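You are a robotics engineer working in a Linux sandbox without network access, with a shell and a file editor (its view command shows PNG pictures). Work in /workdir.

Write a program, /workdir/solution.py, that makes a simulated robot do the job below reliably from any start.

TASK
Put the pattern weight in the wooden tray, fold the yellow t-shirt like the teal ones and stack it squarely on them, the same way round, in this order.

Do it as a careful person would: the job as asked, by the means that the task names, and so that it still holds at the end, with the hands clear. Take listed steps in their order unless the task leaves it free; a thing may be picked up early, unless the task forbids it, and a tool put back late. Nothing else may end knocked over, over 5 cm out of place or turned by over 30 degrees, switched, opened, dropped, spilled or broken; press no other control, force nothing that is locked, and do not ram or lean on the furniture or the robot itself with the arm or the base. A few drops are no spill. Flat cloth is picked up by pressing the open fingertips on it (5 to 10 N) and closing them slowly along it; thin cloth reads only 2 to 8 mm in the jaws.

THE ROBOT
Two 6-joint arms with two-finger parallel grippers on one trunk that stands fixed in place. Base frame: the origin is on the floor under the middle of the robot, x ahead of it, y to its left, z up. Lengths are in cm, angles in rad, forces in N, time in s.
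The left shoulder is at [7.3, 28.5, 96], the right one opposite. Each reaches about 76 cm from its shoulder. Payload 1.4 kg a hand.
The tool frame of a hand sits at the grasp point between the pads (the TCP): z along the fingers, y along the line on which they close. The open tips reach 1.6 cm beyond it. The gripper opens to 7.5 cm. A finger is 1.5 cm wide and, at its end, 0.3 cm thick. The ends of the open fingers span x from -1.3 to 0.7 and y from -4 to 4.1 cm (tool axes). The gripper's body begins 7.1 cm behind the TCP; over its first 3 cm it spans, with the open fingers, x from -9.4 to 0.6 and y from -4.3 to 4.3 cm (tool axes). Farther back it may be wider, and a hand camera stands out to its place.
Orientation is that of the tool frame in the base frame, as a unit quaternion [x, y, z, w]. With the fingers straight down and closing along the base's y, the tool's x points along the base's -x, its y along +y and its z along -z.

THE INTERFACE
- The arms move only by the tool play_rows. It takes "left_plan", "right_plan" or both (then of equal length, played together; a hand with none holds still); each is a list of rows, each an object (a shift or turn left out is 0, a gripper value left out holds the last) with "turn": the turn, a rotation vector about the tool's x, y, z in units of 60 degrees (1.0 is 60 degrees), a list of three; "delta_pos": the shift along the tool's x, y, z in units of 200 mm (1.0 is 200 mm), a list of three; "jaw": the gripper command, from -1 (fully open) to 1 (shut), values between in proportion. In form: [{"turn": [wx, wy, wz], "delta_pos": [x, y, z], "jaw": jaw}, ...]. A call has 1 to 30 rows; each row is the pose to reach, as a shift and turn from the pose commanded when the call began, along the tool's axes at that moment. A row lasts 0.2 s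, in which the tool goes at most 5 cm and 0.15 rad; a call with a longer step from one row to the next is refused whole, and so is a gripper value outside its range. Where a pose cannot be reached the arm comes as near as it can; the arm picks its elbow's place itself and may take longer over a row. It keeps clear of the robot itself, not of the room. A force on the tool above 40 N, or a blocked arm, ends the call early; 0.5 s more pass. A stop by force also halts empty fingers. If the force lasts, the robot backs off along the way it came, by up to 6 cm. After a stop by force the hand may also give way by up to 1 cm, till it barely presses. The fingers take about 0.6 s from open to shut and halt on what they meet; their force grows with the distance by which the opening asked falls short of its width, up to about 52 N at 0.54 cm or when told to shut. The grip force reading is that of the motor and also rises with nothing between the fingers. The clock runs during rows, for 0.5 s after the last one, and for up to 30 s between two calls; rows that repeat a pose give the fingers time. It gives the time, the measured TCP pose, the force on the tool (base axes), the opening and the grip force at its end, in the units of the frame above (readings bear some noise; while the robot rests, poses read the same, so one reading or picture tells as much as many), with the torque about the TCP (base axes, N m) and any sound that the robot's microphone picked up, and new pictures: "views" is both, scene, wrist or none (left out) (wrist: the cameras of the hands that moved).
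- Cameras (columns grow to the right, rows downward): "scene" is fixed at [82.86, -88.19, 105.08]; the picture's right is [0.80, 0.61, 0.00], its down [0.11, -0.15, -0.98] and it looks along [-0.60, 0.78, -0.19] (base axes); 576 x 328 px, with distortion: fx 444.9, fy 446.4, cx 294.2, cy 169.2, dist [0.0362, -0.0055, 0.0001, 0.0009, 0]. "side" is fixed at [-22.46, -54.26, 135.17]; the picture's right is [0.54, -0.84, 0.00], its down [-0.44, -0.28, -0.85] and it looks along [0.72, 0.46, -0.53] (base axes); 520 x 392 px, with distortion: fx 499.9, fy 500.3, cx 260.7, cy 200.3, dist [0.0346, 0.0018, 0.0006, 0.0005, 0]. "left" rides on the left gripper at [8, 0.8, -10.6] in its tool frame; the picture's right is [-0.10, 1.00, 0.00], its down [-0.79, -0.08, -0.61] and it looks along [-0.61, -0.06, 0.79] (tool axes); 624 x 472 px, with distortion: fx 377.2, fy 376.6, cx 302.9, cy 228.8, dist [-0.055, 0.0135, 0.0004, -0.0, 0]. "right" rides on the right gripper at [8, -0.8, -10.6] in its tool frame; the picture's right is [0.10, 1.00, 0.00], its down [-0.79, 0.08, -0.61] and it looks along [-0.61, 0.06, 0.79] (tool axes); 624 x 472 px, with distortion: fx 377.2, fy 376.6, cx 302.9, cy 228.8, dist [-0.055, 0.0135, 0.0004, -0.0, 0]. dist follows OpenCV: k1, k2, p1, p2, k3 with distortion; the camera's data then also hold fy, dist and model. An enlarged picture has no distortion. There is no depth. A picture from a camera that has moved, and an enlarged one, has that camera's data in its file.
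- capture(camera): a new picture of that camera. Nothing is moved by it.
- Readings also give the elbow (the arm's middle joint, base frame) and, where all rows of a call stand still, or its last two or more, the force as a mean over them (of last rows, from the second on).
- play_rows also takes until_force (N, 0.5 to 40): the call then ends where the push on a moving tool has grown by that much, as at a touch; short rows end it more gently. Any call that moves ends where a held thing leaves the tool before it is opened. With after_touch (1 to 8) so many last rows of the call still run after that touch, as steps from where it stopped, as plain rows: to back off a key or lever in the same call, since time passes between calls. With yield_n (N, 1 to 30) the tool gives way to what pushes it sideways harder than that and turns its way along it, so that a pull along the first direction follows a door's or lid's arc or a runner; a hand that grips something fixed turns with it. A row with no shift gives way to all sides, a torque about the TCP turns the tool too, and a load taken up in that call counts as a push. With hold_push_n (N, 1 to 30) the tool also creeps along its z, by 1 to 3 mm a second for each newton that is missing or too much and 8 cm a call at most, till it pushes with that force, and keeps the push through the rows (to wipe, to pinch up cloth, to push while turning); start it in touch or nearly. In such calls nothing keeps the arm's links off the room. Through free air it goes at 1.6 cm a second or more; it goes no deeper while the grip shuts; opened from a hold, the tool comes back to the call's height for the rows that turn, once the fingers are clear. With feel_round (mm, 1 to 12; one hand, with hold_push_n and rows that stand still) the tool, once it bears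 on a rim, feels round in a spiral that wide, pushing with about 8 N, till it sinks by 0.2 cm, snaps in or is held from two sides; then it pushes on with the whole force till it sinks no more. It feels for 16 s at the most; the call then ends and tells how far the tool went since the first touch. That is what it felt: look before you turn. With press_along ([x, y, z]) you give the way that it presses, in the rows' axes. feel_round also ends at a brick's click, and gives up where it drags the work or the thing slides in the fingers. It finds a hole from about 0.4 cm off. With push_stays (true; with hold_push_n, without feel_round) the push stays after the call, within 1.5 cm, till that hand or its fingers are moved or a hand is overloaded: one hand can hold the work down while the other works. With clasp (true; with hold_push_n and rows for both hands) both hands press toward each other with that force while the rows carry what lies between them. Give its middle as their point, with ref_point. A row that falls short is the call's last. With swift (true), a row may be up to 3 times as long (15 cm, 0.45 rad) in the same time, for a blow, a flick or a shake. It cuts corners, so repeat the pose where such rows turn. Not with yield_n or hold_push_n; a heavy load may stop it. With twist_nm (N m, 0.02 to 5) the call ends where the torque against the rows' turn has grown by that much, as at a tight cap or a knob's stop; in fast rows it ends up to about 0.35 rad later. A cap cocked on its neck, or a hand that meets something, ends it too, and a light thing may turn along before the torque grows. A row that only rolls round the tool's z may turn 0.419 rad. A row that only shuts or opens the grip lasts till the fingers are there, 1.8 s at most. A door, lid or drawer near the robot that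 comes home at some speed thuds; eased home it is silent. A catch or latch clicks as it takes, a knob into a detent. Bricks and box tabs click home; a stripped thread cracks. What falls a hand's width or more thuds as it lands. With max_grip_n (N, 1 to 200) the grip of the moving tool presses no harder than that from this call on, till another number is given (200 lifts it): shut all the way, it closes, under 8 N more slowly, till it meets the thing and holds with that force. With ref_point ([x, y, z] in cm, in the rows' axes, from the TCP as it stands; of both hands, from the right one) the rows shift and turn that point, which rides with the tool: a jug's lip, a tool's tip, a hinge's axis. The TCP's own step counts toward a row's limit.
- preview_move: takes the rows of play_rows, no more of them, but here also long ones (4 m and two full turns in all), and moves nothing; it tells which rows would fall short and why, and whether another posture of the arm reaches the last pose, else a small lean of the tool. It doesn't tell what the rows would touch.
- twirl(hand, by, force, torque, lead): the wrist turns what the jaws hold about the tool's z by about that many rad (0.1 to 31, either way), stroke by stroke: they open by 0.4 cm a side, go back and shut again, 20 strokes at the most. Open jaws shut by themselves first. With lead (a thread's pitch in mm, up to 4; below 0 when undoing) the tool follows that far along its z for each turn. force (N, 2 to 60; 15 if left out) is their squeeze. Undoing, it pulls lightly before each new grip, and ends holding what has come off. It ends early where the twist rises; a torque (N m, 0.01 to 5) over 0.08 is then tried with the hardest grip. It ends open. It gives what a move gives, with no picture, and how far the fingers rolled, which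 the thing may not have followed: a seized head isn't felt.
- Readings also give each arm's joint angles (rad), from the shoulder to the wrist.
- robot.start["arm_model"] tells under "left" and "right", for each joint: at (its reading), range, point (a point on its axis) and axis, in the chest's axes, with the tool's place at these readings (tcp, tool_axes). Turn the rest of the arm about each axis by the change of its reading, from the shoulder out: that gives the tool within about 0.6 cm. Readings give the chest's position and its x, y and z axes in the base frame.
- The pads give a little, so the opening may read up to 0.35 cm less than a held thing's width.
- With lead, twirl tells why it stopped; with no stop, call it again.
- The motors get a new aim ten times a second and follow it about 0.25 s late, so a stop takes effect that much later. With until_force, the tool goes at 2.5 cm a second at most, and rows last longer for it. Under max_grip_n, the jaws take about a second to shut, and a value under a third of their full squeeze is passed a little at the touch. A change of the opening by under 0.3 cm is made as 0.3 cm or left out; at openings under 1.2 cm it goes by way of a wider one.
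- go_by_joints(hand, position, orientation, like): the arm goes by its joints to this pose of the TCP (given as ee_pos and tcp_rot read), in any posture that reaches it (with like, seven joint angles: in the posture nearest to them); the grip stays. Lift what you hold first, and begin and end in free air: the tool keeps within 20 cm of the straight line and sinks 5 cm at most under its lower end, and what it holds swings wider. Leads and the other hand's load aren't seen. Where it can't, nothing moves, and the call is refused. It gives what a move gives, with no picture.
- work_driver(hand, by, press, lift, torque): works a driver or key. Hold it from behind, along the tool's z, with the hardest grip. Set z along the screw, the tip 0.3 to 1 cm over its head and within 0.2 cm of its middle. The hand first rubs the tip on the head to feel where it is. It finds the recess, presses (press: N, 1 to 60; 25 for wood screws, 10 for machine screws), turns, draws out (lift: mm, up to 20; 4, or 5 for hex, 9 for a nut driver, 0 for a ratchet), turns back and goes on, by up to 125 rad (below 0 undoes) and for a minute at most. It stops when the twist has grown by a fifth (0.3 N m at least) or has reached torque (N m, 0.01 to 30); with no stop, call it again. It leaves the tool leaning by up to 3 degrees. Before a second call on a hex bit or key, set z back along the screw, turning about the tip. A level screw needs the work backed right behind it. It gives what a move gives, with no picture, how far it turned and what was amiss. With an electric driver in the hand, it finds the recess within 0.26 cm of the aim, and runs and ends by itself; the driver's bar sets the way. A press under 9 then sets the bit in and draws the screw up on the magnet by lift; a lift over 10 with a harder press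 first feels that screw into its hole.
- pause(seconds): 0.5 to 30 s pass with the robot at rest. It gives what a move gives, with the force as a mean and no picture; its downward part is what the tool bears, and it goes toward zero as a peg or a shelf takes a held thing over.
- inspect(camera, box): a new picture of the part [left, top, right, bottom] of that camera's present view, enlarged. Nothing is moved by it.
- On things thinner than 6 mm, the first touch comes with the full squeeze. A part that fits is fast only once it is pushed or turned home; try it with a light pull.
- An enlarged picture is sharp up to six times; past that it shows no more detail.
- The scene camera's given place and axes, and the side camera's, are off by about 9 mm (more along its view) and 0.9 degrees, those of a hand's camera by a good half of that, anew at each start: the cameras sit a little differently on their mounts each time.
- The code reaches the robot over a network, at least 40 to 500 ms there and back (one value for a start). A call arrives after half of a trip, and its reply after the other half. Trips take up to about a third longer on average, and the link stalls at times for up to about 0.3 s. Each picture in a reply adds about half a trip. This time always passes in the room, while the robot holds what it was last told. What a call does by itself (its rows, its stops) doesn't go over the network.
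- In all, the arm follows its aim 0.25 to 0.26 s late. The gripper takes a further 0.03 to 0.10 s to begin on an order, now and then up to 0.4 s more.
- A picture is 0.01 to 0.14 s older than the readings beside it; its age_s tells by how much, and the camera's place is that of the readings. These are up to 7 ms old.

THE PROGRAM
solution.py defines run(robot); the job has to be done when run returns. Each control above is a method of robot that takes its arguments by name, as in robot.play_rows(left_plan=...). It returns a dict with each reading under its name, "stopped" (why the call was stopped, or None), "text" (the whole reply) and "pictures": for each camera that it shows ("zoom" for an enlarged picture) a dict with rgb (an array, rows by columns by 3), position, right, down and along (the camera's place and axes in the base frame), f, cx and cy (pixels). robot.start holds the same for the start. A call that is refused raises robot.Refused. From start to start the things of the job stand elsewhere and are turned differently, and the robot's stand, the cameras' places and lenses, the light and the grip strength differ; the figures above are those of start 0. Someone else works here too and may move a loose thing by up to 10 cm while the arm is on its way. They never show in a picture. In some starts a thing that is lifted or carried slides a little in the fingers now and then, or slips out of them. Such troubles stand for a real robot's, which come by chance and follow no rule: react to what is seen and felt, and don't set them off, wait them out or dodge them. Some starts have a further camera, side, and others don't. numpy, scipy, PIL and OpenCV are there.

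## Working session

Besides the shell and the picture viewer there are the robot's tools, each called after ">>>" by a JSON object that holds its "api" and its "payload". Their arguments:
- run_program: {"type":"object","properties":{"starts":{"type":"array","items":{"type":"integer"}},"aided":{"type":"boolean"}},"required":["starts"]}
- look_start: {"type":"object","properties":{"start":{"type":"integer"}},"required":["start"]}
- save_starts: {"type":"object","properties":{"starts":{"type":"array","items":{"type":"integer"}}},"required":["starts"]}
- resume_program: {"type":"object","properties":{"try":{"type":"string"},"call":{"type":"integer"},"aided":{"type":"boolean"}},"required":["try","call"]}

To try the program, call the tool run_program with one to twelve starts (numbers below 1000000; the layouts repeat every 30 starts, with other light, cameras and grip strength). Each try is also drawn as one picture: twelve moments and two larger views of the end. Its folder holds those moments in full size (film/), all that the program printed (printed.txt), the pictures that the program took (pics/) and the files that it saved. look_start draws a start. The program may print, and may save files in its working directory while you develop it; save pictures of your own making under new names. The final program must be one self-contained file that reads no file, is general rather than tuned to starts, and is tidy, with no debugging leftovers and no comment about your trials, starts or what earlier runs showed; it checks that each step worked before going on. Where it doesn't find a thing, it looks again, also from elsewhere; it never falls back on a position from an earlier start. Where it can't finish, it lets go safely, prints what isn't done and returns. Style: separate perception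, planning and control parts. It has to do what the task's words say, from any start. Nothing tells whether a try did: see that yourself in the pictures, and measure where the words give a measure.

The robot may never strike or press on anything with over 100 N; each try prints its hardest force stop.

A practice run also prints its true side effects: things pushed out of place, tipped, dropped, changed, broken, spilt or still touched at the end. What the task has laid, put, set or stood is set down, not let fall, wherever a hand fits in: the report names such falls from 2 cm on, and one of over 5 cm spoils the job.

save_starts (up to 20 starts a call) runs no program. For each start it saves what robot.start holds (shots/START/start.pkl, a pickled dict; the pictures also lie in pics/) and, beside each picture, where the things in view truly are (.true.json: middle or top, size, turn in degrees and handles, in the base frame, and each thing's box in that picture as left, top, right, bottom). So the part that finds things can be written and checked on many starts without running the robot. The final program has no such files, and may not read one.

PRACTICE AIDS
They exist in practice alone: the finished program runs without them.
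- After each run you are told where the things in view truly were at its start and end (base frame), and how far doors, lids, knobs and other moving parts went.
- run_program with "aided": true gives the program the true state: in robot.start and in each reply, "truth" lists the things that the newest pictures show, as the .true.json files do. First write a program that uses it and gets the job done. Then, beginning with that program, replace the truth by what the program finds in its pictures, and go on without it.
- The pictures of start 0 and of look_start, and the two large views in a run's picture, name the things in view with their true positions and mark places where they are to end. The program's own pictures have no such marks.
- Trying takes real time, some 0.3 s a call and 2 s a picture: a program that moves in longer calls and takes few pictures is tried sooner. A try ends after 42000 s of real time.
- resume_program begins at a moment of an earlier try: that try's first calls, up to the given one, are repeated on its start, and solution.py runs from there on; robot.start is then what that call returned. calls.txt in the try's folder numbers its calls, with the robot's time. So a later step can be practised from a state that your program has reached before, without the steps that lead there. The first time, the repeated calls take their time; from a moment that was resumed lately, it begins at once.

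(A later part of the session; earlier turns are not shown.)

```bash
cd /workdir; python3 -c "
import json,glob,pickle
for s in range(30):
    th={}
    for f in glob.glob(f'shots/{s}/pics/*.true.json'):
        for t in json.load(open(f))['things']:
            k=(t['name'],tuple(t.get('centre',t.get('top'))))
            t.pop('box',None)
            th[k]=t
    d=pickle.load(open(f'shots/{s}/start.pkl','rb'))
    print('==',s,list(d['pictures']),d['left_ee_pos'],d['right_ee_pos'],d['chest position'], d['pictures']['scene']['position'])
    for k,t in sorted(th.items()):
        if 'top' in t: continue
        if 'yellow' in t['name']: print('   Y',t['centre'],t['top_z'],t['lies_open'],t['own_corners'],t['neck'])
        else: print('  ',t['name'],t['centre'],t['size'],t['yaw'],t['foot_top_z'])
"; python3 -m pip list 2>/dev/null; python3 --version; python3 -c "help('modules')" 2>/dev/null | tail -80
```

```text
== 0 ['scene', 'right', 'left', 'side'] [27.26, 1.7, 97.33] [21.59, -51.08, 99.35] [-0.01, 0.0, 96.01] [ 82.86 -88.19 105.08]
   folded teal t-shirt [55.7, -61.7, 77.0] [18.0, 19.9, 2.0] -116.0 [76.0, 78.1]
   folded teal t-shirt [55.9, -61.5, 75.0] [18.0, 19.9, 2.0] -119.0 [73.7, 76.2]
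   pattern weight [53.4, -35.1, 75.8] [4.8, 4.8, 3.6] -31.0 [74.0, 77.6]
   wooden tray [50.0, 12.5, 75.1] [12.0, 19.0, 2.2] -90.0 [74.0, 76.2]
   Y [52.6, -12.9, 76.4] 81.0 0.26 [[51.4, -10.4, 74.2], [48.3, -5.1, 74.3], [50.5, -4.7, 74.4], [57.0, -18.6, 74.1]] [56.0, -1.4, 74.2]
== 1 ['scene', 'right', 'left', 'side'] [26.49, 7.32, 97.23] [31.81, -23.53, 101.66] [-0.0, -0.01, 96.01] [ -6.9  -62.19 108.84]
   pattern weight [47.6, -24.8, 75.8] [4.8, 4.8, 3.6] -86.0 [74.0, 77.6]
   wooden tray [45.0, 17.5, 75.1] [12.0, 19.0, 2.2] -90.0 [74.0, 76.2]
   Y [48.0, -8.1, 76.4] 81.0 0.27 [[45.7, -6.5, 74.2], [40.4, -3.3, 74.3], [42.2, -1.9, 74.4], [54.6, -10.9, 74.1]] [45.3, 3.6, 74.2]
== 2 ['scene', 'right', 'left', 'side'] [26.35, 7.46, 100.1] [31.68, -23.44, 99.7] [-0.01, 0.02, 96.01] [ 81.61 -53.19 112.5 ]
   folded teal t-shirt [41.6, -48.9, 77.0] [18.0, 19.9, 2.0] -71.0 [76.0, 78.1]
   folded teal t-shirt [41.9, -47.9, 75.0] [18.0, 19.9, 2.0] -73.0 [73.7, 76.2]
   pattern weight [36.9, -20.4, 75.8] [4.8, 4.8, 3.6] 16.0 [74.0, 77.6]
   wooden tray [45.0, 17.5, 75.1] [12.0, 19.0, 2.2] -90.0 [74.0, 76.2]
   Y [53.7, -11.4, 76.4] 81.0 0.26 [[51.8, -9.3, 74.2], [47.2, -5.2, 74.3], [49.3, -4.1, 74.4], [59.6, -15.5, 74.1]] [53.4, 0.6, 74.2]
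== 3 ['scene', 'right', 'left', 'side'] [26.93, 4.8, 97.32] [23.37, -50.0, 97.06] [0.01, 0.01, 96.0] [-14.85 -78.52 107.68]
   folded teal t-shirt [42.9, -51.4, 77.0] [18.0, 19.9, 2.0] -56.0 [76.0, 78.1]
   folded teal t-shirt [42.9, -50.9, 75.0] [18.0, 19.9, 2.0] -59.0 [73.7, 76.2]
   pattern weight [44.4, -28.2, 75.8] [4.8, 4.8, 3.6] 163.0 [74.0, 77.6]
   wooden tray [45.0, 17.5, 75.1] [12.0, 19.0, 2.2] -90.0 [74.0, 76.2]
   Y [51.2, -7.0, 76.4] 81.0 0.26 [[49.8, -4.6, 74.2], [46.1, 0.4, 74.3], [48.3, 1.0, 74.4], [56.2, -12.2, 74.1]] [53.4, 4.8, 74.2]
== 4 ['scene', 'right', 'left', 'side'] [24.61, 30.52, 102.97] [26.96, 0.95, 97.36] [0.01, -0.01, 95.98] [ 94.81 -11.46 105.59]
   pattern weight [56.9, 30.9, 75.8] [4.8, 4.8, 3.6] -5.0 [74.0, 77.6]
   wooden tray [15.9, 47.7, 75.1] [12.0, 19.0, 2.2] -45.0 [74.0, 76.2]
   Y [35.7, 31.7, 76.4] 81.0 0.26 [[33.0, 31.0, 74.2], [27.2, 29.0, 74.3], [27.2, 31.2, 74.4], [42.1, 34.9, 74.1]] [25.0, 37.2, 74.2]
== 5 ['scene', 'right', 'left', 'side'] [24.98, 10.59, 101.9] [25.35, -47.42, 96.97] [-0.01, 0.01, 95.99] [ 67.43 -91.67 108.62]
   folded teal t-shirt [53.6, -52.8, 77.0] [18.0, 19.9, 2.0] -62.0 [76.0, 78.1]
   folded teal t-shirt [53.7, -52.1, 75.0] [18.0, 19.9, 2.0] -64.0 [73.7, 76.2]
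   pattern weight [50.4, -22.7, 75.8] [4.8, 4.8, 3.6] 104.0 [74.0, 77.6]
   wooden tray [55.0, 22.5, 75.1] [12.0, 19.0, 2.2] -90.0 [74.0, 76.2]
   Y [57.3, -4.3, 76.4] 81.0 0.26 [[55.7, -2.0, 74.2], [51.8, 2.8, 74.3], [54.0, 3.5, 74.4], [62.5, -9.2, 74.1]] [58.8, 7.6, 74.2]
== 6 ['scene', 'right', 'left', 'side'] [28.58, 17.19, 101.67] [28.4, -42.98, 96.95] [-0.0, 0.0, 96.0] [ 56.19 -86.94 109.29]
   folded teal t-shirt [51.3, -36.9, 77.0] [18.0, 19.9, 2.0] -126.0 [76.0, 78.1]
   folded teal t-shirt [51.4, -36.5, 75.0] [18.0, 19.9, 2.0] -129.0 [73.7, 76.2]
   pattern weight [48.9, -9.1, 75.8] [4.8, 4.8, 3.6] -154.0 [74.0, 77.6]
   wooden tray [50.0, 32.5, 75.1] [12.0, 19.0, 2.2] -90.0 [74.0, 76.2]
   Y [55.1, 7.0, 76.4] 81.0 0.26 [[53.2, 9.0, 74.2], [48.6, 13.2, 74.3], [50.7, 14.2, 74.4], [61.0, 2.8, 74.1]] [54.9, 18.9, 74.2]
== 7 ['scene', 'right', 'left', 'side'] [25.28, 9.8, 101.41] [31.45, -10.48, 97.2] [0.01, 0.02, 96.01] [ 52.46 -65.76 123.52]
   folded teal t-shirt [37.2, -48.8, 75.0] [18.0, 19.9, 2.0] -56.0 [73.7, 76.2]
   folded teal t-shirt [37.3, -49.0, 77.0] [18.0, 19.9, 2.0] -53.0 [76.0, 78.1]
   pattern weight [27.9, -25.6, 75.8] [4.8, 4.8, 3.6] -132.0 [74.0, 77.6]
   wooden tray [35.0, 27.5, 75.1] [12.0, 19.0, 2.2] -90.0 [74.0, 76.2]
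   Y [35.6, -0.3, 76.4] 81.0 0.26 [[33.2, 1.1, 74.2], [27.7, 3.8, 74.3], [29.3, 5.3, 74.4], [42.5, -2.6, 74.1]] [32.0, 11.1, 74.2]
== 8 ['scene', 'right', 'left', 'side'] [27.24, 2.26, 97.35] [21.55, -51.42, 99.41] [-0.01, 0.02, 96.03] [ -6.72 -85.6  108.93]
   folded teal t-shirt [55.9, -57.2, 77.0] [18.0, 19.9, 2.0] -96.0 [76.0, 78.1]
   folded teal t-shirt [56.4, -56.7, 75.0] [18.0, 19.9, 2.0] -99.0 [73.7, 76.2]
   pattern weight [53.2, -32.5, 75.8] [4.8, 4.8, 3.6] -72.0 [74.0, 77.6]
   wooden tray [45.0, 12.5, 75.1] [12.0, 19.0, 2.2] -90.0 [74.0, 76.2]
   Y [41.2, -18.2, 76.4] 81.0 0.26 [[39.5, -16.0, 74.2], [35.3, -11.4, 74.3], [37.4, -10.6, 74.4], [46.7, -22.8, 74.1]] [42.0, -6.2, 74.2]
== 9 ['scene', 'right', 'left', 'side'] [26.48, 6.98, 97.22] [30.1, -25.39, 97.06] [-0.01, -0.01, 96.02] [ 69.45 -93.35 135.14]
   folded teal t-shirt [40.6, -59.6, 77.0] [18.0, 19.9, 2.0] -64.0 [76.0, 78.1]
   folded teal t-shirt [40.8, -58.7, 75.0] [18.0, 19.9, 2.0] -67.0 [73.7, 76.2]
   pattern weight [27.4, -25.1, 75.8] [4.8, 4.8, 3.6] -168.0 [74.0, 77.6]
   wooden tray [35.0, 17.5, 75.1] [12.0, 19.0, 2.2] -90.0 [74.0, 76.2]
   Y [35.4, -7.8, 76.4] 81.0 0.26 [[33.6, -5.6, 74.2], [29.3, -1.2, 74.3], [31.4, -0.3, 74.4], [41.1, -12.2, 74.1]] [35.8, 4.2, 74.2]
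== 10 ['scene', 'right', 'left', 'side'] [31.26, 11.15, 97.24] [34.43, -19.55, 97.22] [0.0, -0.01, 96.02] [ 69.58 -61.18 120.59]
   folded teal t-shirt [37.8, -44.9, 77.0] [18.0, 19.9, 2.0] -73.0 [76.0, 78.1]
   folded teal t-shirt [38.1, -43.8, 75.0] [18.0, 19.9, 2.0] -76.0 [73.7, 76.2]
   pattern weight [37.5, -26.8, 75.8] [4.8, 4.8, 3.6] -6.0 [74.0, 77.6]
   wooden tray [35.0, 27.5, 75.1] [12.0, 19.0, 2.2] -90.0 [74.0, 76.2]
   Y [40.2, -7.5, 76.4] 81.0 0.26 [[39.0, -5.0, 74.2], [36.1, 0.4, 74.3], [38.3, 0.8, 74.4], [44.4, -13.3, 74.1]] [43.8, 3.9, 74.2]
== 11 ['scene', 'right', 'left', 'side'] [31.58, 9.79, 97.35] [25.53, -47.7, 100.05] [0.0, 0.0, 96.01] [ -6.4  -77.06 116.4 ]
   folded teal t-shirt [49.6, -43.9, 77.0] [18.0, 19.9, 2.0] -91.0 [76.0, 78.1]
   folded teal t-shirt [50.2, -43.4, 75.0] [18.0, 19.9, 2.0] -94.0 [73.7, 76.2]
   pattern weight [48.1, -22.6, 75.8] [4.8, 4.8, 3.6] -79.0 [74.0, 77.6]
   wooden tray [50.0, 22.5, 75.1] [12.0, 19.0, 2.2] -90.0 [74.0, 76.2]
   Y [46.4, -7.7, 76.4] 81.0 0.26 [[45.1, -5.2, 74.2], [41.8, 0.0, 74.3], [44.1, 0.5, 74.4], [51.0, -13.2, 74.1]] [49.4, 3.9, 74.2]
== 12 ['scene', 'right', 'left', 'side'] [26.96, 4.51, 97.31] [33.98, -24.49, 99.89] [-0.01, 0.01, 96.0] [ 42.05 -72.35 115.64]
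   folded teal t-shirt [51.2, -44.0, 77.0] [18.0, 19.9, 2.0] -53.0 [76.0, 78.1]
   folded teal t-shirt [51.2, -43.7, 75.0] [18.0, 19.9, 2.0] -56.0 [73.7, 76.2]
   pattern weight [34.6, -21.9, 75.8] [4.8, 4.8, 3.6] 123.0 [74.0, 77.6]
   wooden tray [45.0, 17.5, 75.1] [12.0, 19.0, 2.2] -90.0 [74.0, 76.2]
   Y [52.1, -7.2, 76.4] 81.0 0.26 [[50.3, -5.1, 74.2], [45.9, -0.8, 74.3], [48.0, 0.2, 74.4], [57.9, -11.6, 74.1]] [52.4, 4.8, 74.2]
== 13 ['scene', 'right', 'left', 'side'] [26.7, 5.79, 97.3] [30.0, -14.15, 97.18] [-0.0, 0.0, 96.0] [-30.53 -81.23 128.87]
   folded teal t-shirt [54.1, -44.0, 77.0] [18.0, 19.9, 2.0] -65.0 [76.0, 78.1]
   folded teal t-shirt [54.2, -43.0, 75.0] [18.0, 19.9, 2.0] -68.0 [73.7, 76.2]
   pattern weight [39.6, -22.0, 75.8] [4.8, 4.8, 3.6] -71.0 [74.0, 77.6]
   wooden tray [55.0, 17.5, 75.1] [12.0, 19.0, 2.2] -90.0 [74.0, 76.2]
   Y [56.8, -6.1, 76.4] 81.0 0.26 [[55.8, -3.5, 74.2], [52.9, 2.0, 74.3], [55.1, 2.2, 74.4], [61.0, -11.9, 74.1]] [60.7, 5.3, 74.2]
== 14 ['scene', 'right', 'left', 'side'] [31.45, 11.0, 97.29] [25.18, -47.47, 101.5] [-0.0, 0.0, 95.99] [ 45.97 -94.68 108.26]
   folded teal t-shirt [49.0, -45.0, 77.0] [18.0, 19.9, 2.0] -61.0 [76.0, 78.1]
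   folded teal t-shirt [49.1, -44.3, 75.0] [18.0, 19.9, 2.0] -63.0 [73.7, 76.2]
   pattern weight [52.7, -23.7, 75.8] [4.8, 4.8, 3.6] 32.0 [74.0, 77.6]
   wooden tray [50.0, 22.5, 75.1] [12.0, 19.0, 2.2] -90.0 [74.0, 76.2]
   Y [49.8, -4.9, 76.4] 81.0 0.26 [[48.6, -2.4, 74.2], [45.3, 2.9, 74.3], [47.5, 3.3, 74.4], [54.4, -10.4, 74.1]] [52.9, 6.7, 74.2]
== 15 ['scene', 'right', 'left', 'side'] [30.71, 12.79, 99.41] [34.36, -19.65, 97.19] [-0.01, 0.02, 96.01] [ 49.19 -74.63 105.3 ]
   folded teal t-shirt [46.2, -53.2, 77.0] [18.0, 19.9, 2.0] -60.0 [76.0, 78.1]
   folded teal t-shirt [46.2, -52.5, 75.0] [18.0, 19.9, 2.0] -62.0 [73.7, 76.2]
   pattern weight [37.9, -25.5, 75.8] [4.8, 4.8, 3.6] 90.0 [74.0, 77.6]
   wooden tray [45.0, 22.5, 75.1] [12.0, 19.0, 2.2] -90.0 [74.0, 76.2]
   Y [41.9, -11.3, 76.4] 81.0 0.27 [[40.0, -9.3, 74.2], [35.3, -5.3, 74.3], [37.3, -4.2, 74.4], [47.9, -15.2, 74.1]] [41.4, 0.7, 74.2]
== 16 ['scene', 'right', 'left', 'side'] [31.1, 12.26, 97.15] [30.14, -13.76, 97.15] [-0.0, 0.02, 96.0] [ 65.   -65.08 124.07]
   pattern weight [35.1, -23.3, 75.8] [4.8, 4.8, 3.6] -11.0 [74.0, 77.6]
   wooden tray [50.0, 27.5, 75.1] [12.0, 19.0, 2.2] -90.0 [74.0, 76.2]
   Y [46.1, -3.0, 76.4] 81.0 0.26 [[44.3, -0.9, 74.2], [39.9, 3.4, 74.3], [41.9, 4.3, 74.4], [51.9, -7.3, 74.1]] [46.2, 9.0, 74.2]
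== 17 ['scene', 'right', 'left', 'side'] [27.24, 1.51, 97.38] [28.59, -27.13, 101.25] [0.01, 0.0, 96.0] [ 33.48 -80.94 117.87]
   folded teal t-shirt [27.6, -53.8, 77.0] [18.0, 19.9, 2.0] -96.0 [76.0, 78.1]
   folded teal t-shirt [27.6, -53.7, 75.0] [18.0, 19.9, 2.0] -99.0 [73.7, 76.2]
   pattern weight [33.3, -19.8, 75.8] [4.8, 4.8, 3.6] -114.0 [74.0, 77.6]
   wooden tray [65.4, 1.8, 75.1] [12.0, 19.0, 2.2] -135.0 [74.0, 76.2]
   Y [47.7, -18.1, 76.4] 81.0 0.26 [[48.6, -15.5, 74.2], [50.1, -9.5, 74.3], [51.9, -10.7, 74.4], [46.9, -25.2, 74.1]] [58.1, -12.2, 74.2]
== 18 ['scene', 'right', 'left', 'side'] [27.22, 0.96, 97.45] [21.27, -51.7, 102.55] [-0.01, -0.0, 95.99] [  1.48 -89.16 113.16]
   pattern weight [49.3, -38.7, 75.8] [4.8, 4.8, 3.6] -99.0 [74.0, 77.6]
   wooden tray [50.0, 12.5, 75.1] [12.0, 19.0, 2.2] -90.0 [74.0, 76.2]
   Y [53.0, -20.6, 76.4] 81.0 0.26 [[52.1, -18.0, 74.2], [49.5, -12.3, 74.3], [51.8, -12.2, 74.4], [56.7, -26.7, 74.1]] [57.6, -9.5, 74.2]
== 19 ['scene', 'right', 'left', 'side'] [26.31, 7.62, 100.13] [24.41, -47.62, 103.01] [0.02, 0.0, 95.99] [ 74.89 -87.25 106.01]
   folded teal t-shirt [49.5, -50.2, 77.0] [18.0, 19.9, 2.0] -85.0 [76.0, 78.1]
   folded teal t-shirt [50.0, -49.5, 75.0] [18.0, 19.9, 2.0] -88.0 [73.7, 76.2]
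   pattern weight [58.0, -25.7, 75.8] [4.8, 4.8, 3.6] 80.0 [74.0, 77.6]
   wooden tray [40.0, 22.5, 75.1] [12.0, 19.0, 2.2] -90.0 [74.0, 76.2]
   Y [45.9, -5.0, 76.4] 81.0 0.26 [[44.5, -2.6, 74.2], [41.1, 2.6, 74.3], [43.4, 3.1, 74.4], [50.5, -10.5, 74.1]] [48.6, 6.7, 74.2]
== 20 ['scene', 'right', 'left', 'side'] [27.09, 2.98, 97.38] [30.7, -24.7, 99.6] [-0.0, -0.0, 96.01] [ 25.36 -85.11 111.15]
   folded teal t-shirt [42.0, -55.5, 77.0] [18.0, 19.9, 2.0] -101.0 [76.0, 78.1]
   folded teal t-shirt [42.5, -55.1, 75.0] [18.0, 19.9, 2.0] -103.0 [73.7, 76.2]
   pattern weight [38.7, -33.4, 75.8] [4.8, 4.8, 3.6] -123.0 [74.0, 77.6]
   wooden tray [35.0, 17.5, 75.1] [12.0, 19.0, 2.2] -90.0 [74.0, 76.2]
   Y [39.4, -9.4, 76.4] 81.0 0.26 [[38.2, -6.9, 74.2], [35.0, -1.5, 74.3], [37.3, -1.1, 74.4], [43.8, -15.0, 74.1]] [42.7, 2.2, 74.2]
== 21 ['scene', 'right', 'left', 'side'] [25.21, 10.36, 102.21] [31.05, -11.57, 97.21] [-0.01, -0.02, 96.01] [ 33.53 -72.02 106.26]
   folded teal t-shirt [47.7, -47.8, 77.0] [18.0, 19.9, 2.0] -97.0 [76.0, 78.1]
   pattern weight [31.0, -17.0, 75.8] [4.8, 4.8, 3.6] 32.0 [74.0, 77.6]
   wooden tray [45.0, 27.5, 75.1] [12.0, 19.0, 2.2] -90.0 [74.0, 76.2]
   Y [48.7, 0.9, 76.4] 81.0 0.26 [[47.1, 3.1, 74.2], [43.0, 7.8, 74.3], [45.2, 8.6, 74.4], [54.1, -3.9, 74.1]] [49.9, 12.8, 74.2]
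== 22 ['scene', 'right', 'left', 'side'] [25.86, 8.08, 102.27] [23.57, -49.53, 97.1] [0.01, 0.0, 96.0] [  1.81 -86.08 106.14]
   folded teal t-shirt [48.7, -56.0, 75.0] [18.0, 19.9, 2.0] -54.0 [73.7, 76.2]
   folded teal t-shirt [48.8, -56.2, 77.0] [18.0, 19.9, 2.0] -51.0 [76.0, 78.1]
   pattern weight [57.6, -27.9, 75.8] [4.8, 4.8, 3.6] -123.0 [74.0, 77.6]
   wooden tray [45.0, 17.5, 75.1] [12.0, 19.0, 2.2] -90.0 [74.0, 76.2]
   Y [49.3, -9.4, 76.4] 81.0 0.26 [[46.8, -8.1, 74.2], [41.2, -5.5, 74.3], [42.8, -3.9, 74.4], [56.2, -11.5, 74.1]] [45.4, 1.9, 74.2]
== 23 ['scene', 'right', 'left', 'side'] [26.38, 29.06, 99.63] [31.5, -34.65, 96.88] [0.01, 0.01, 96.02] [ 78.76 -55.56 121.43]
   pattern weight [34.7, 9.2, 75.8] [4.8, 4.8, 3.6] 147.0 [74.0, 77.6]
   wooden tray [15.9, 47.7, 75.1] [12.0, 19.0, 2.2] -45.0 [74.0, 76.2]
   Y [35.7, 27.2, 76.4] 81.0 0.26 [[32.9, 26.9, 74.2], [26.8, 25.9, 74.3], [27.3, 28.2, 74.4], [42.6, 29.2, 74.1]] [26.2, 34.4, 74.2]
== 24 ['scene', 'right', 'left', 'side'] [31.09, 11.68, 97.21] [34.35, -19.81, 97.2] [-0.0, 0.0, 95.99] [  5.51 -69.67 116.19]
   folded teal t-shirt [45.9, -51.3, 77.0] [18.0, 19.9, 2.0] -67.0 [76.0, 78.1]
   folded teal t-shirt [46.2, -50.2, 75.0] [18.0, 19.9, 2.0] -70.0 [73.7, 76.2]
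   pattern weight [42.3, -24.1, 75.8] [4.8, 4.8, 3.6] -41.0 [74.0, 77.6]
   wooden tray [40.0, 22.5, 75.1] [12.0, 19.0, 2.2] -90.0 [74.0, 76.2]
   Y [43.2, -4.5, 76.4] 81.0 0.26 [[40.9, -2.8, 74.2], [35.6, 0.3, 74.3], [37.4, 1.8, 74.4], [49.8, -7.4, 74.1]] [40.6, 7.2, 74.2]
== 25 ['scene', 'right', 'left', 'side'] [26.17, 7.01, 97.33] [27.99, -18.13, 99.88] [-0.02, 0.01, 96.01] [ 46.21 -82.44 106.33]
   pattern weight [36.4, -32.6, 75.8] [4.8, 4.8, 3.6] -33.0 [74.0, 77.6]
   wooden tray [45.0, 22.5, 75.1] [12.0, 19.0, 2.2] -90.0 [74.0, 76.2]
   Y [53.9, -4.4, 76.4] 81.0 0.26 [[52.1, -2.3, 74.2], [47.7, 1.9, 74.3], [49.7, 2.9, 74.4], [59.7, -8.7, 74.1]] [54.0, 7.6, 74.2]
== 26 ['scene', 'right', 'left', 'side'] [30.49, 13.28, 97.22] [25.06, -47.99, 97.09] [0.01, -0.0, 96.0] [  0.17 -87.68 105.03]
   folded teal t-shirt [54.3, -52.5, 77.0] [18.0, 19.9, 2.0] -78.0 [76.0, 78.1]
   folded teal t-shirt [54.7, -51.6, 75.0] [18.0, 19.9, 2.0] -80.0 [73.7, 76.2]
   pattern weight [37.7, -26.0, 75.8] [4.8, 4.8, 3.6] -145.0 [74.0, 77.6]
   wooden tray [50.0, 22.5, 75.1] [12.0, 19.0, 2.2] -90.0 [74.0, 76.2]
   Y [51.4, -0.3, 76.4] 81.0 0.26 [[50.1, 2.2, 74.2], [46.8, 7.4, 74.3], [49.0, 7.9, 74.4], [56.1, -5.8, 74.1]] [54.3, 11.4, 74.2]
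== 27 ['scene', 'right', 'left', 'side'] [32.67, 22.06, 97.15] [28.96, -42.1, 96.94] [-0.01, 0.01, 96.01] [ 71.74 -80.09 120.82]
   folded teal t-shirt [56.9, -31.7, 77.0] [18.0, 19.9, 2.0] -115.0 [76.0, 78.1]
   folded teal t-shirt [57.2, -31.6, 75.0] [18.0, 19.9, 2.0] -118.0 [73.7, 76.2]
   pattern weight [41.7, -13.5, 75.8] [4.8, 4.8, 3.6] -58.0 [74.0, 77.6]
   wooden tray [55.0, 37.5, 75.1] [12.0, 19.0, 2.2] -90.0 [74.0, 76.2]
   Y [59.3, 6.5, 76.4] 81.0 0.26 [[57.7, 8.8, 74.2], [53.8, 13.6, 74.3], [56.0, 14.3, 74.4], [64.5, 1.5, 74.1]] [60.9, 18.4, 74.2]
== 28 ['scene', 'right', 'left', 'side'] [27.09, 3.18, 97.4] [20.88, -50.88, 102.01] [0.01, -0.02, 96.0] [-17.43 -77.23 105.29]
   folded teal t-shirt [47.8, -57.6, 77.0] [18.0, 19.9, 2.0] -78.0 [76.0, 78.1]
   folded teal t-shirt [48.2, -56.7, 75.0] [18.0, 19.9, 2.0] -81.0 [73.7, 76.2]
   pattern weight [56.6, -38.8, 75.8] [4.8, 4.8, 3.6] -131.0 [74.0, 77.6]
   wooden tray [50.0, 12.5, 75.1] [12.0, 19.0, 2.2] -90.0 [74.0, 76.2]
   Y [56.9, -11.8, 76.4] 81.0 0.26 [[55.0, -9.8, 74.2], [50.3, -5.7, 74.3], [52.3, -4.6, 74.4], [62.9, -15.7, 74.1]] [56.4, 0.2, 74.2]
== 29 ['scene', 'right', 'left', 'side'] [27.03, 4.29, 97.3] [23.46, -49.7, 96.95] [-0.01, -0.0, 95.98] [ 73.36 -84.92 125.91]
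   folded teal t-shirt [43.7, -55.6, 77.0] [18.0, 19.9, 2.0] -78.0 [76.0, 78.1]
   folded teal t-shirt [44.1, -54.6, 75.0] [18.0, 19.9, 2.0] -80.0 [73.7, 76.2]
   pattern weight [54.9, -30.9, 75.8] [4.8, 4.8, 3.6] -31.0 [74.0, 77.6]
   wooden tray [50.0, 17.5, 75.1] [12.0, 19.0, 2.2] -90.0 [74.0, 76.2]
   Y [60.3, -8.5, 76.4] 81.0 0.26 [[57.9, -7.0, 74.2], [52.5, -4.1, 74.3], [54.2, -2.6, 74.4], [67.0, -11.1, 74.1]] [57.1, 3.1, 74.2]
Python 3.13.15
__future__          _string             fileinput           resource
__hello__           _strptime           fnmatch             rlcompleter
__phello__          _struct             fractions           robot_link
_abc                _suggestions        fsspec              runpy
_aix_support        _symtable           ftplib              sched
_android_support    _sysconfig          functools           scipy
_apple_support      _sysconfigdata__linux_x86_64-linux-gnu gc                  secrets
_ast                _testbuffer         genericpath         select
_asyncio            _testcapi           getopt              selectors
_bisect             _testclinic         getpass             shelve
_blake2             _testclinic_limited gettext             shlex
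_bz2                _testexternalinspection glfw                shutil
_codecs             _testimportmultiple glob                signal
_codecs_cn          _testinternalcapi   graphlib            site
_codecs_hk          _testlimitedcapi    grp                 smtplib
_codecs_iso2022     _testmultiphase     gzip                socket
_codecs_jp          _testsinglephase    hashlib             socketserver
_codecs_kr          _thread             heapq               sqlite3
_codecs_tw          _threading_local    hmac                sre_compile
_collections        _tokenize           html                sre_constants
_collections_abc    _tracemalloc        http                sre_parse
_colorize           _typing             idlelib             ssl
_compat_pickle      _uuid               imaplib             stat
_compression        _warnings           importlib           statistics
_contextvars        _weakref            importlib_resources string
_csv                _weakrefset         inspect             stringprep
_ctypes             _xxtestfuzz         io                  struct
_ctypes_test        _zoneinfo           ipaddress           subprocess
_curses             abc                 itertools           symtable
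_curses_panel       absl                json                sys
_datetime           antigravity         keyword             sysconfig
_dbm                argparse            linecache           syslog
_decimal            array               locale              tabnanny
_elementtree        ast                 logging             tarfile
_functools          asyncio             lzma                tempfile
_gdbm               atexit              mailbox             termios
_hashlib            base64              marshal             test
_heapq              bdb                 math                textwrap
_imp                binascii            mimetypes           this
_interpchannels     bisect              mmap                threading
_interpqueues       builtins            modulefinder        time
_interpreters       bz2                 mujoco              timeit
_io                 cProfile            multiprocessing     tkinter
_ios_support        calendar            netrc               token
_json               cmath               ntpath              tokenize
_locale             cmd                 nturl2path          tomllib
_lsprof             code                numbers             trace
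_lzma               codecs              numpy               traceback
_markupbase         codeop              opcode              tracemalloc
_md5                collections         operator            tty
_multibytecodec     colorsys            optparse            turtle
_multiprocessing    compileall          os                  turtledemo
_opcode             concurrent          pathlib             types
_opcode_metadata    configparser        pdb                 typing
_operator           contextlib          pickle              typing_extensions
_osx_support        contextvars         pickletools         unicodedata
_pickle             copy                pkgutil             unittest
_posixshmem         copyreg             platform            urllib
_posixsubprocess    csv                 plistlib            uuid
_py_abc             ctypes              poplib              venv
_pydatetime         curses              posix               warnings
_pydecimal          cv2                 posixpath           wave
_pyio               dataclasses         pprint              weakref
_pylong             datetime            profile             webbrowser
_pyrepl             dbm                 pstats              wsgiref
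_queue              decimal             pty                 xml
_random             difflib             pwd                 xmlrpc
_sha1               dis                 py_compile          xxlimited
_sha2               doctest             pyclbr              xxlimited_35
_sha3               email               pydoc               xxsubtype
_signal             encodings           pydoc_data          zipapp
_sitebuiltins       ensurepip           pyexpat             zipfile
_socket             enum                queue               zipimport
_sqlite3            errno               quopri              zipp
_sre                etils               random              zlib
_ssl                faulthandler        re                  zoneinfo

Enter any module name to get more help.  Or, type "modules spam" to search
for modules whose name or summary contain the string "spam".
```

```bash
cd /workdir; mkdir -p tmp; cat > tmp/mont.py <<'E'
import pickle,cv2,numpy as np,sys
def mont(ims,cols,w,h):
    ims=[cv2.resize(i,(w,h),interpolation=cv2.INTER_AREA) for i in ims]
    while len(ims)%cols: ims.append(np.zeros_like(ims[0]))
    return np.vstack([np.hstack(ims[i:i+cols]) for i in range(0,len(ims),cols)])
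if __name__=='__main__':
  for cam in ['scene','left','right']:
    ims=[]
    for s in range(30):
        d=pickle.load(open(f'shots/{s}/start.pkl','rb'))
        im=d['pictures'][cam]['rgb'][:,:,::-1].copy()
        cv2.putText(im,str(s),(5,30),0,1,(0,0,255),2)
        ims.append(im)
    h,w=ims[0].shape[:2]
    cv2.imwrite(f'tmp/m_{cam}.png',mont(ims,5,380,int(380*h/w)))
E
python3 tmp/mont.py
```

```text
(no output)
```

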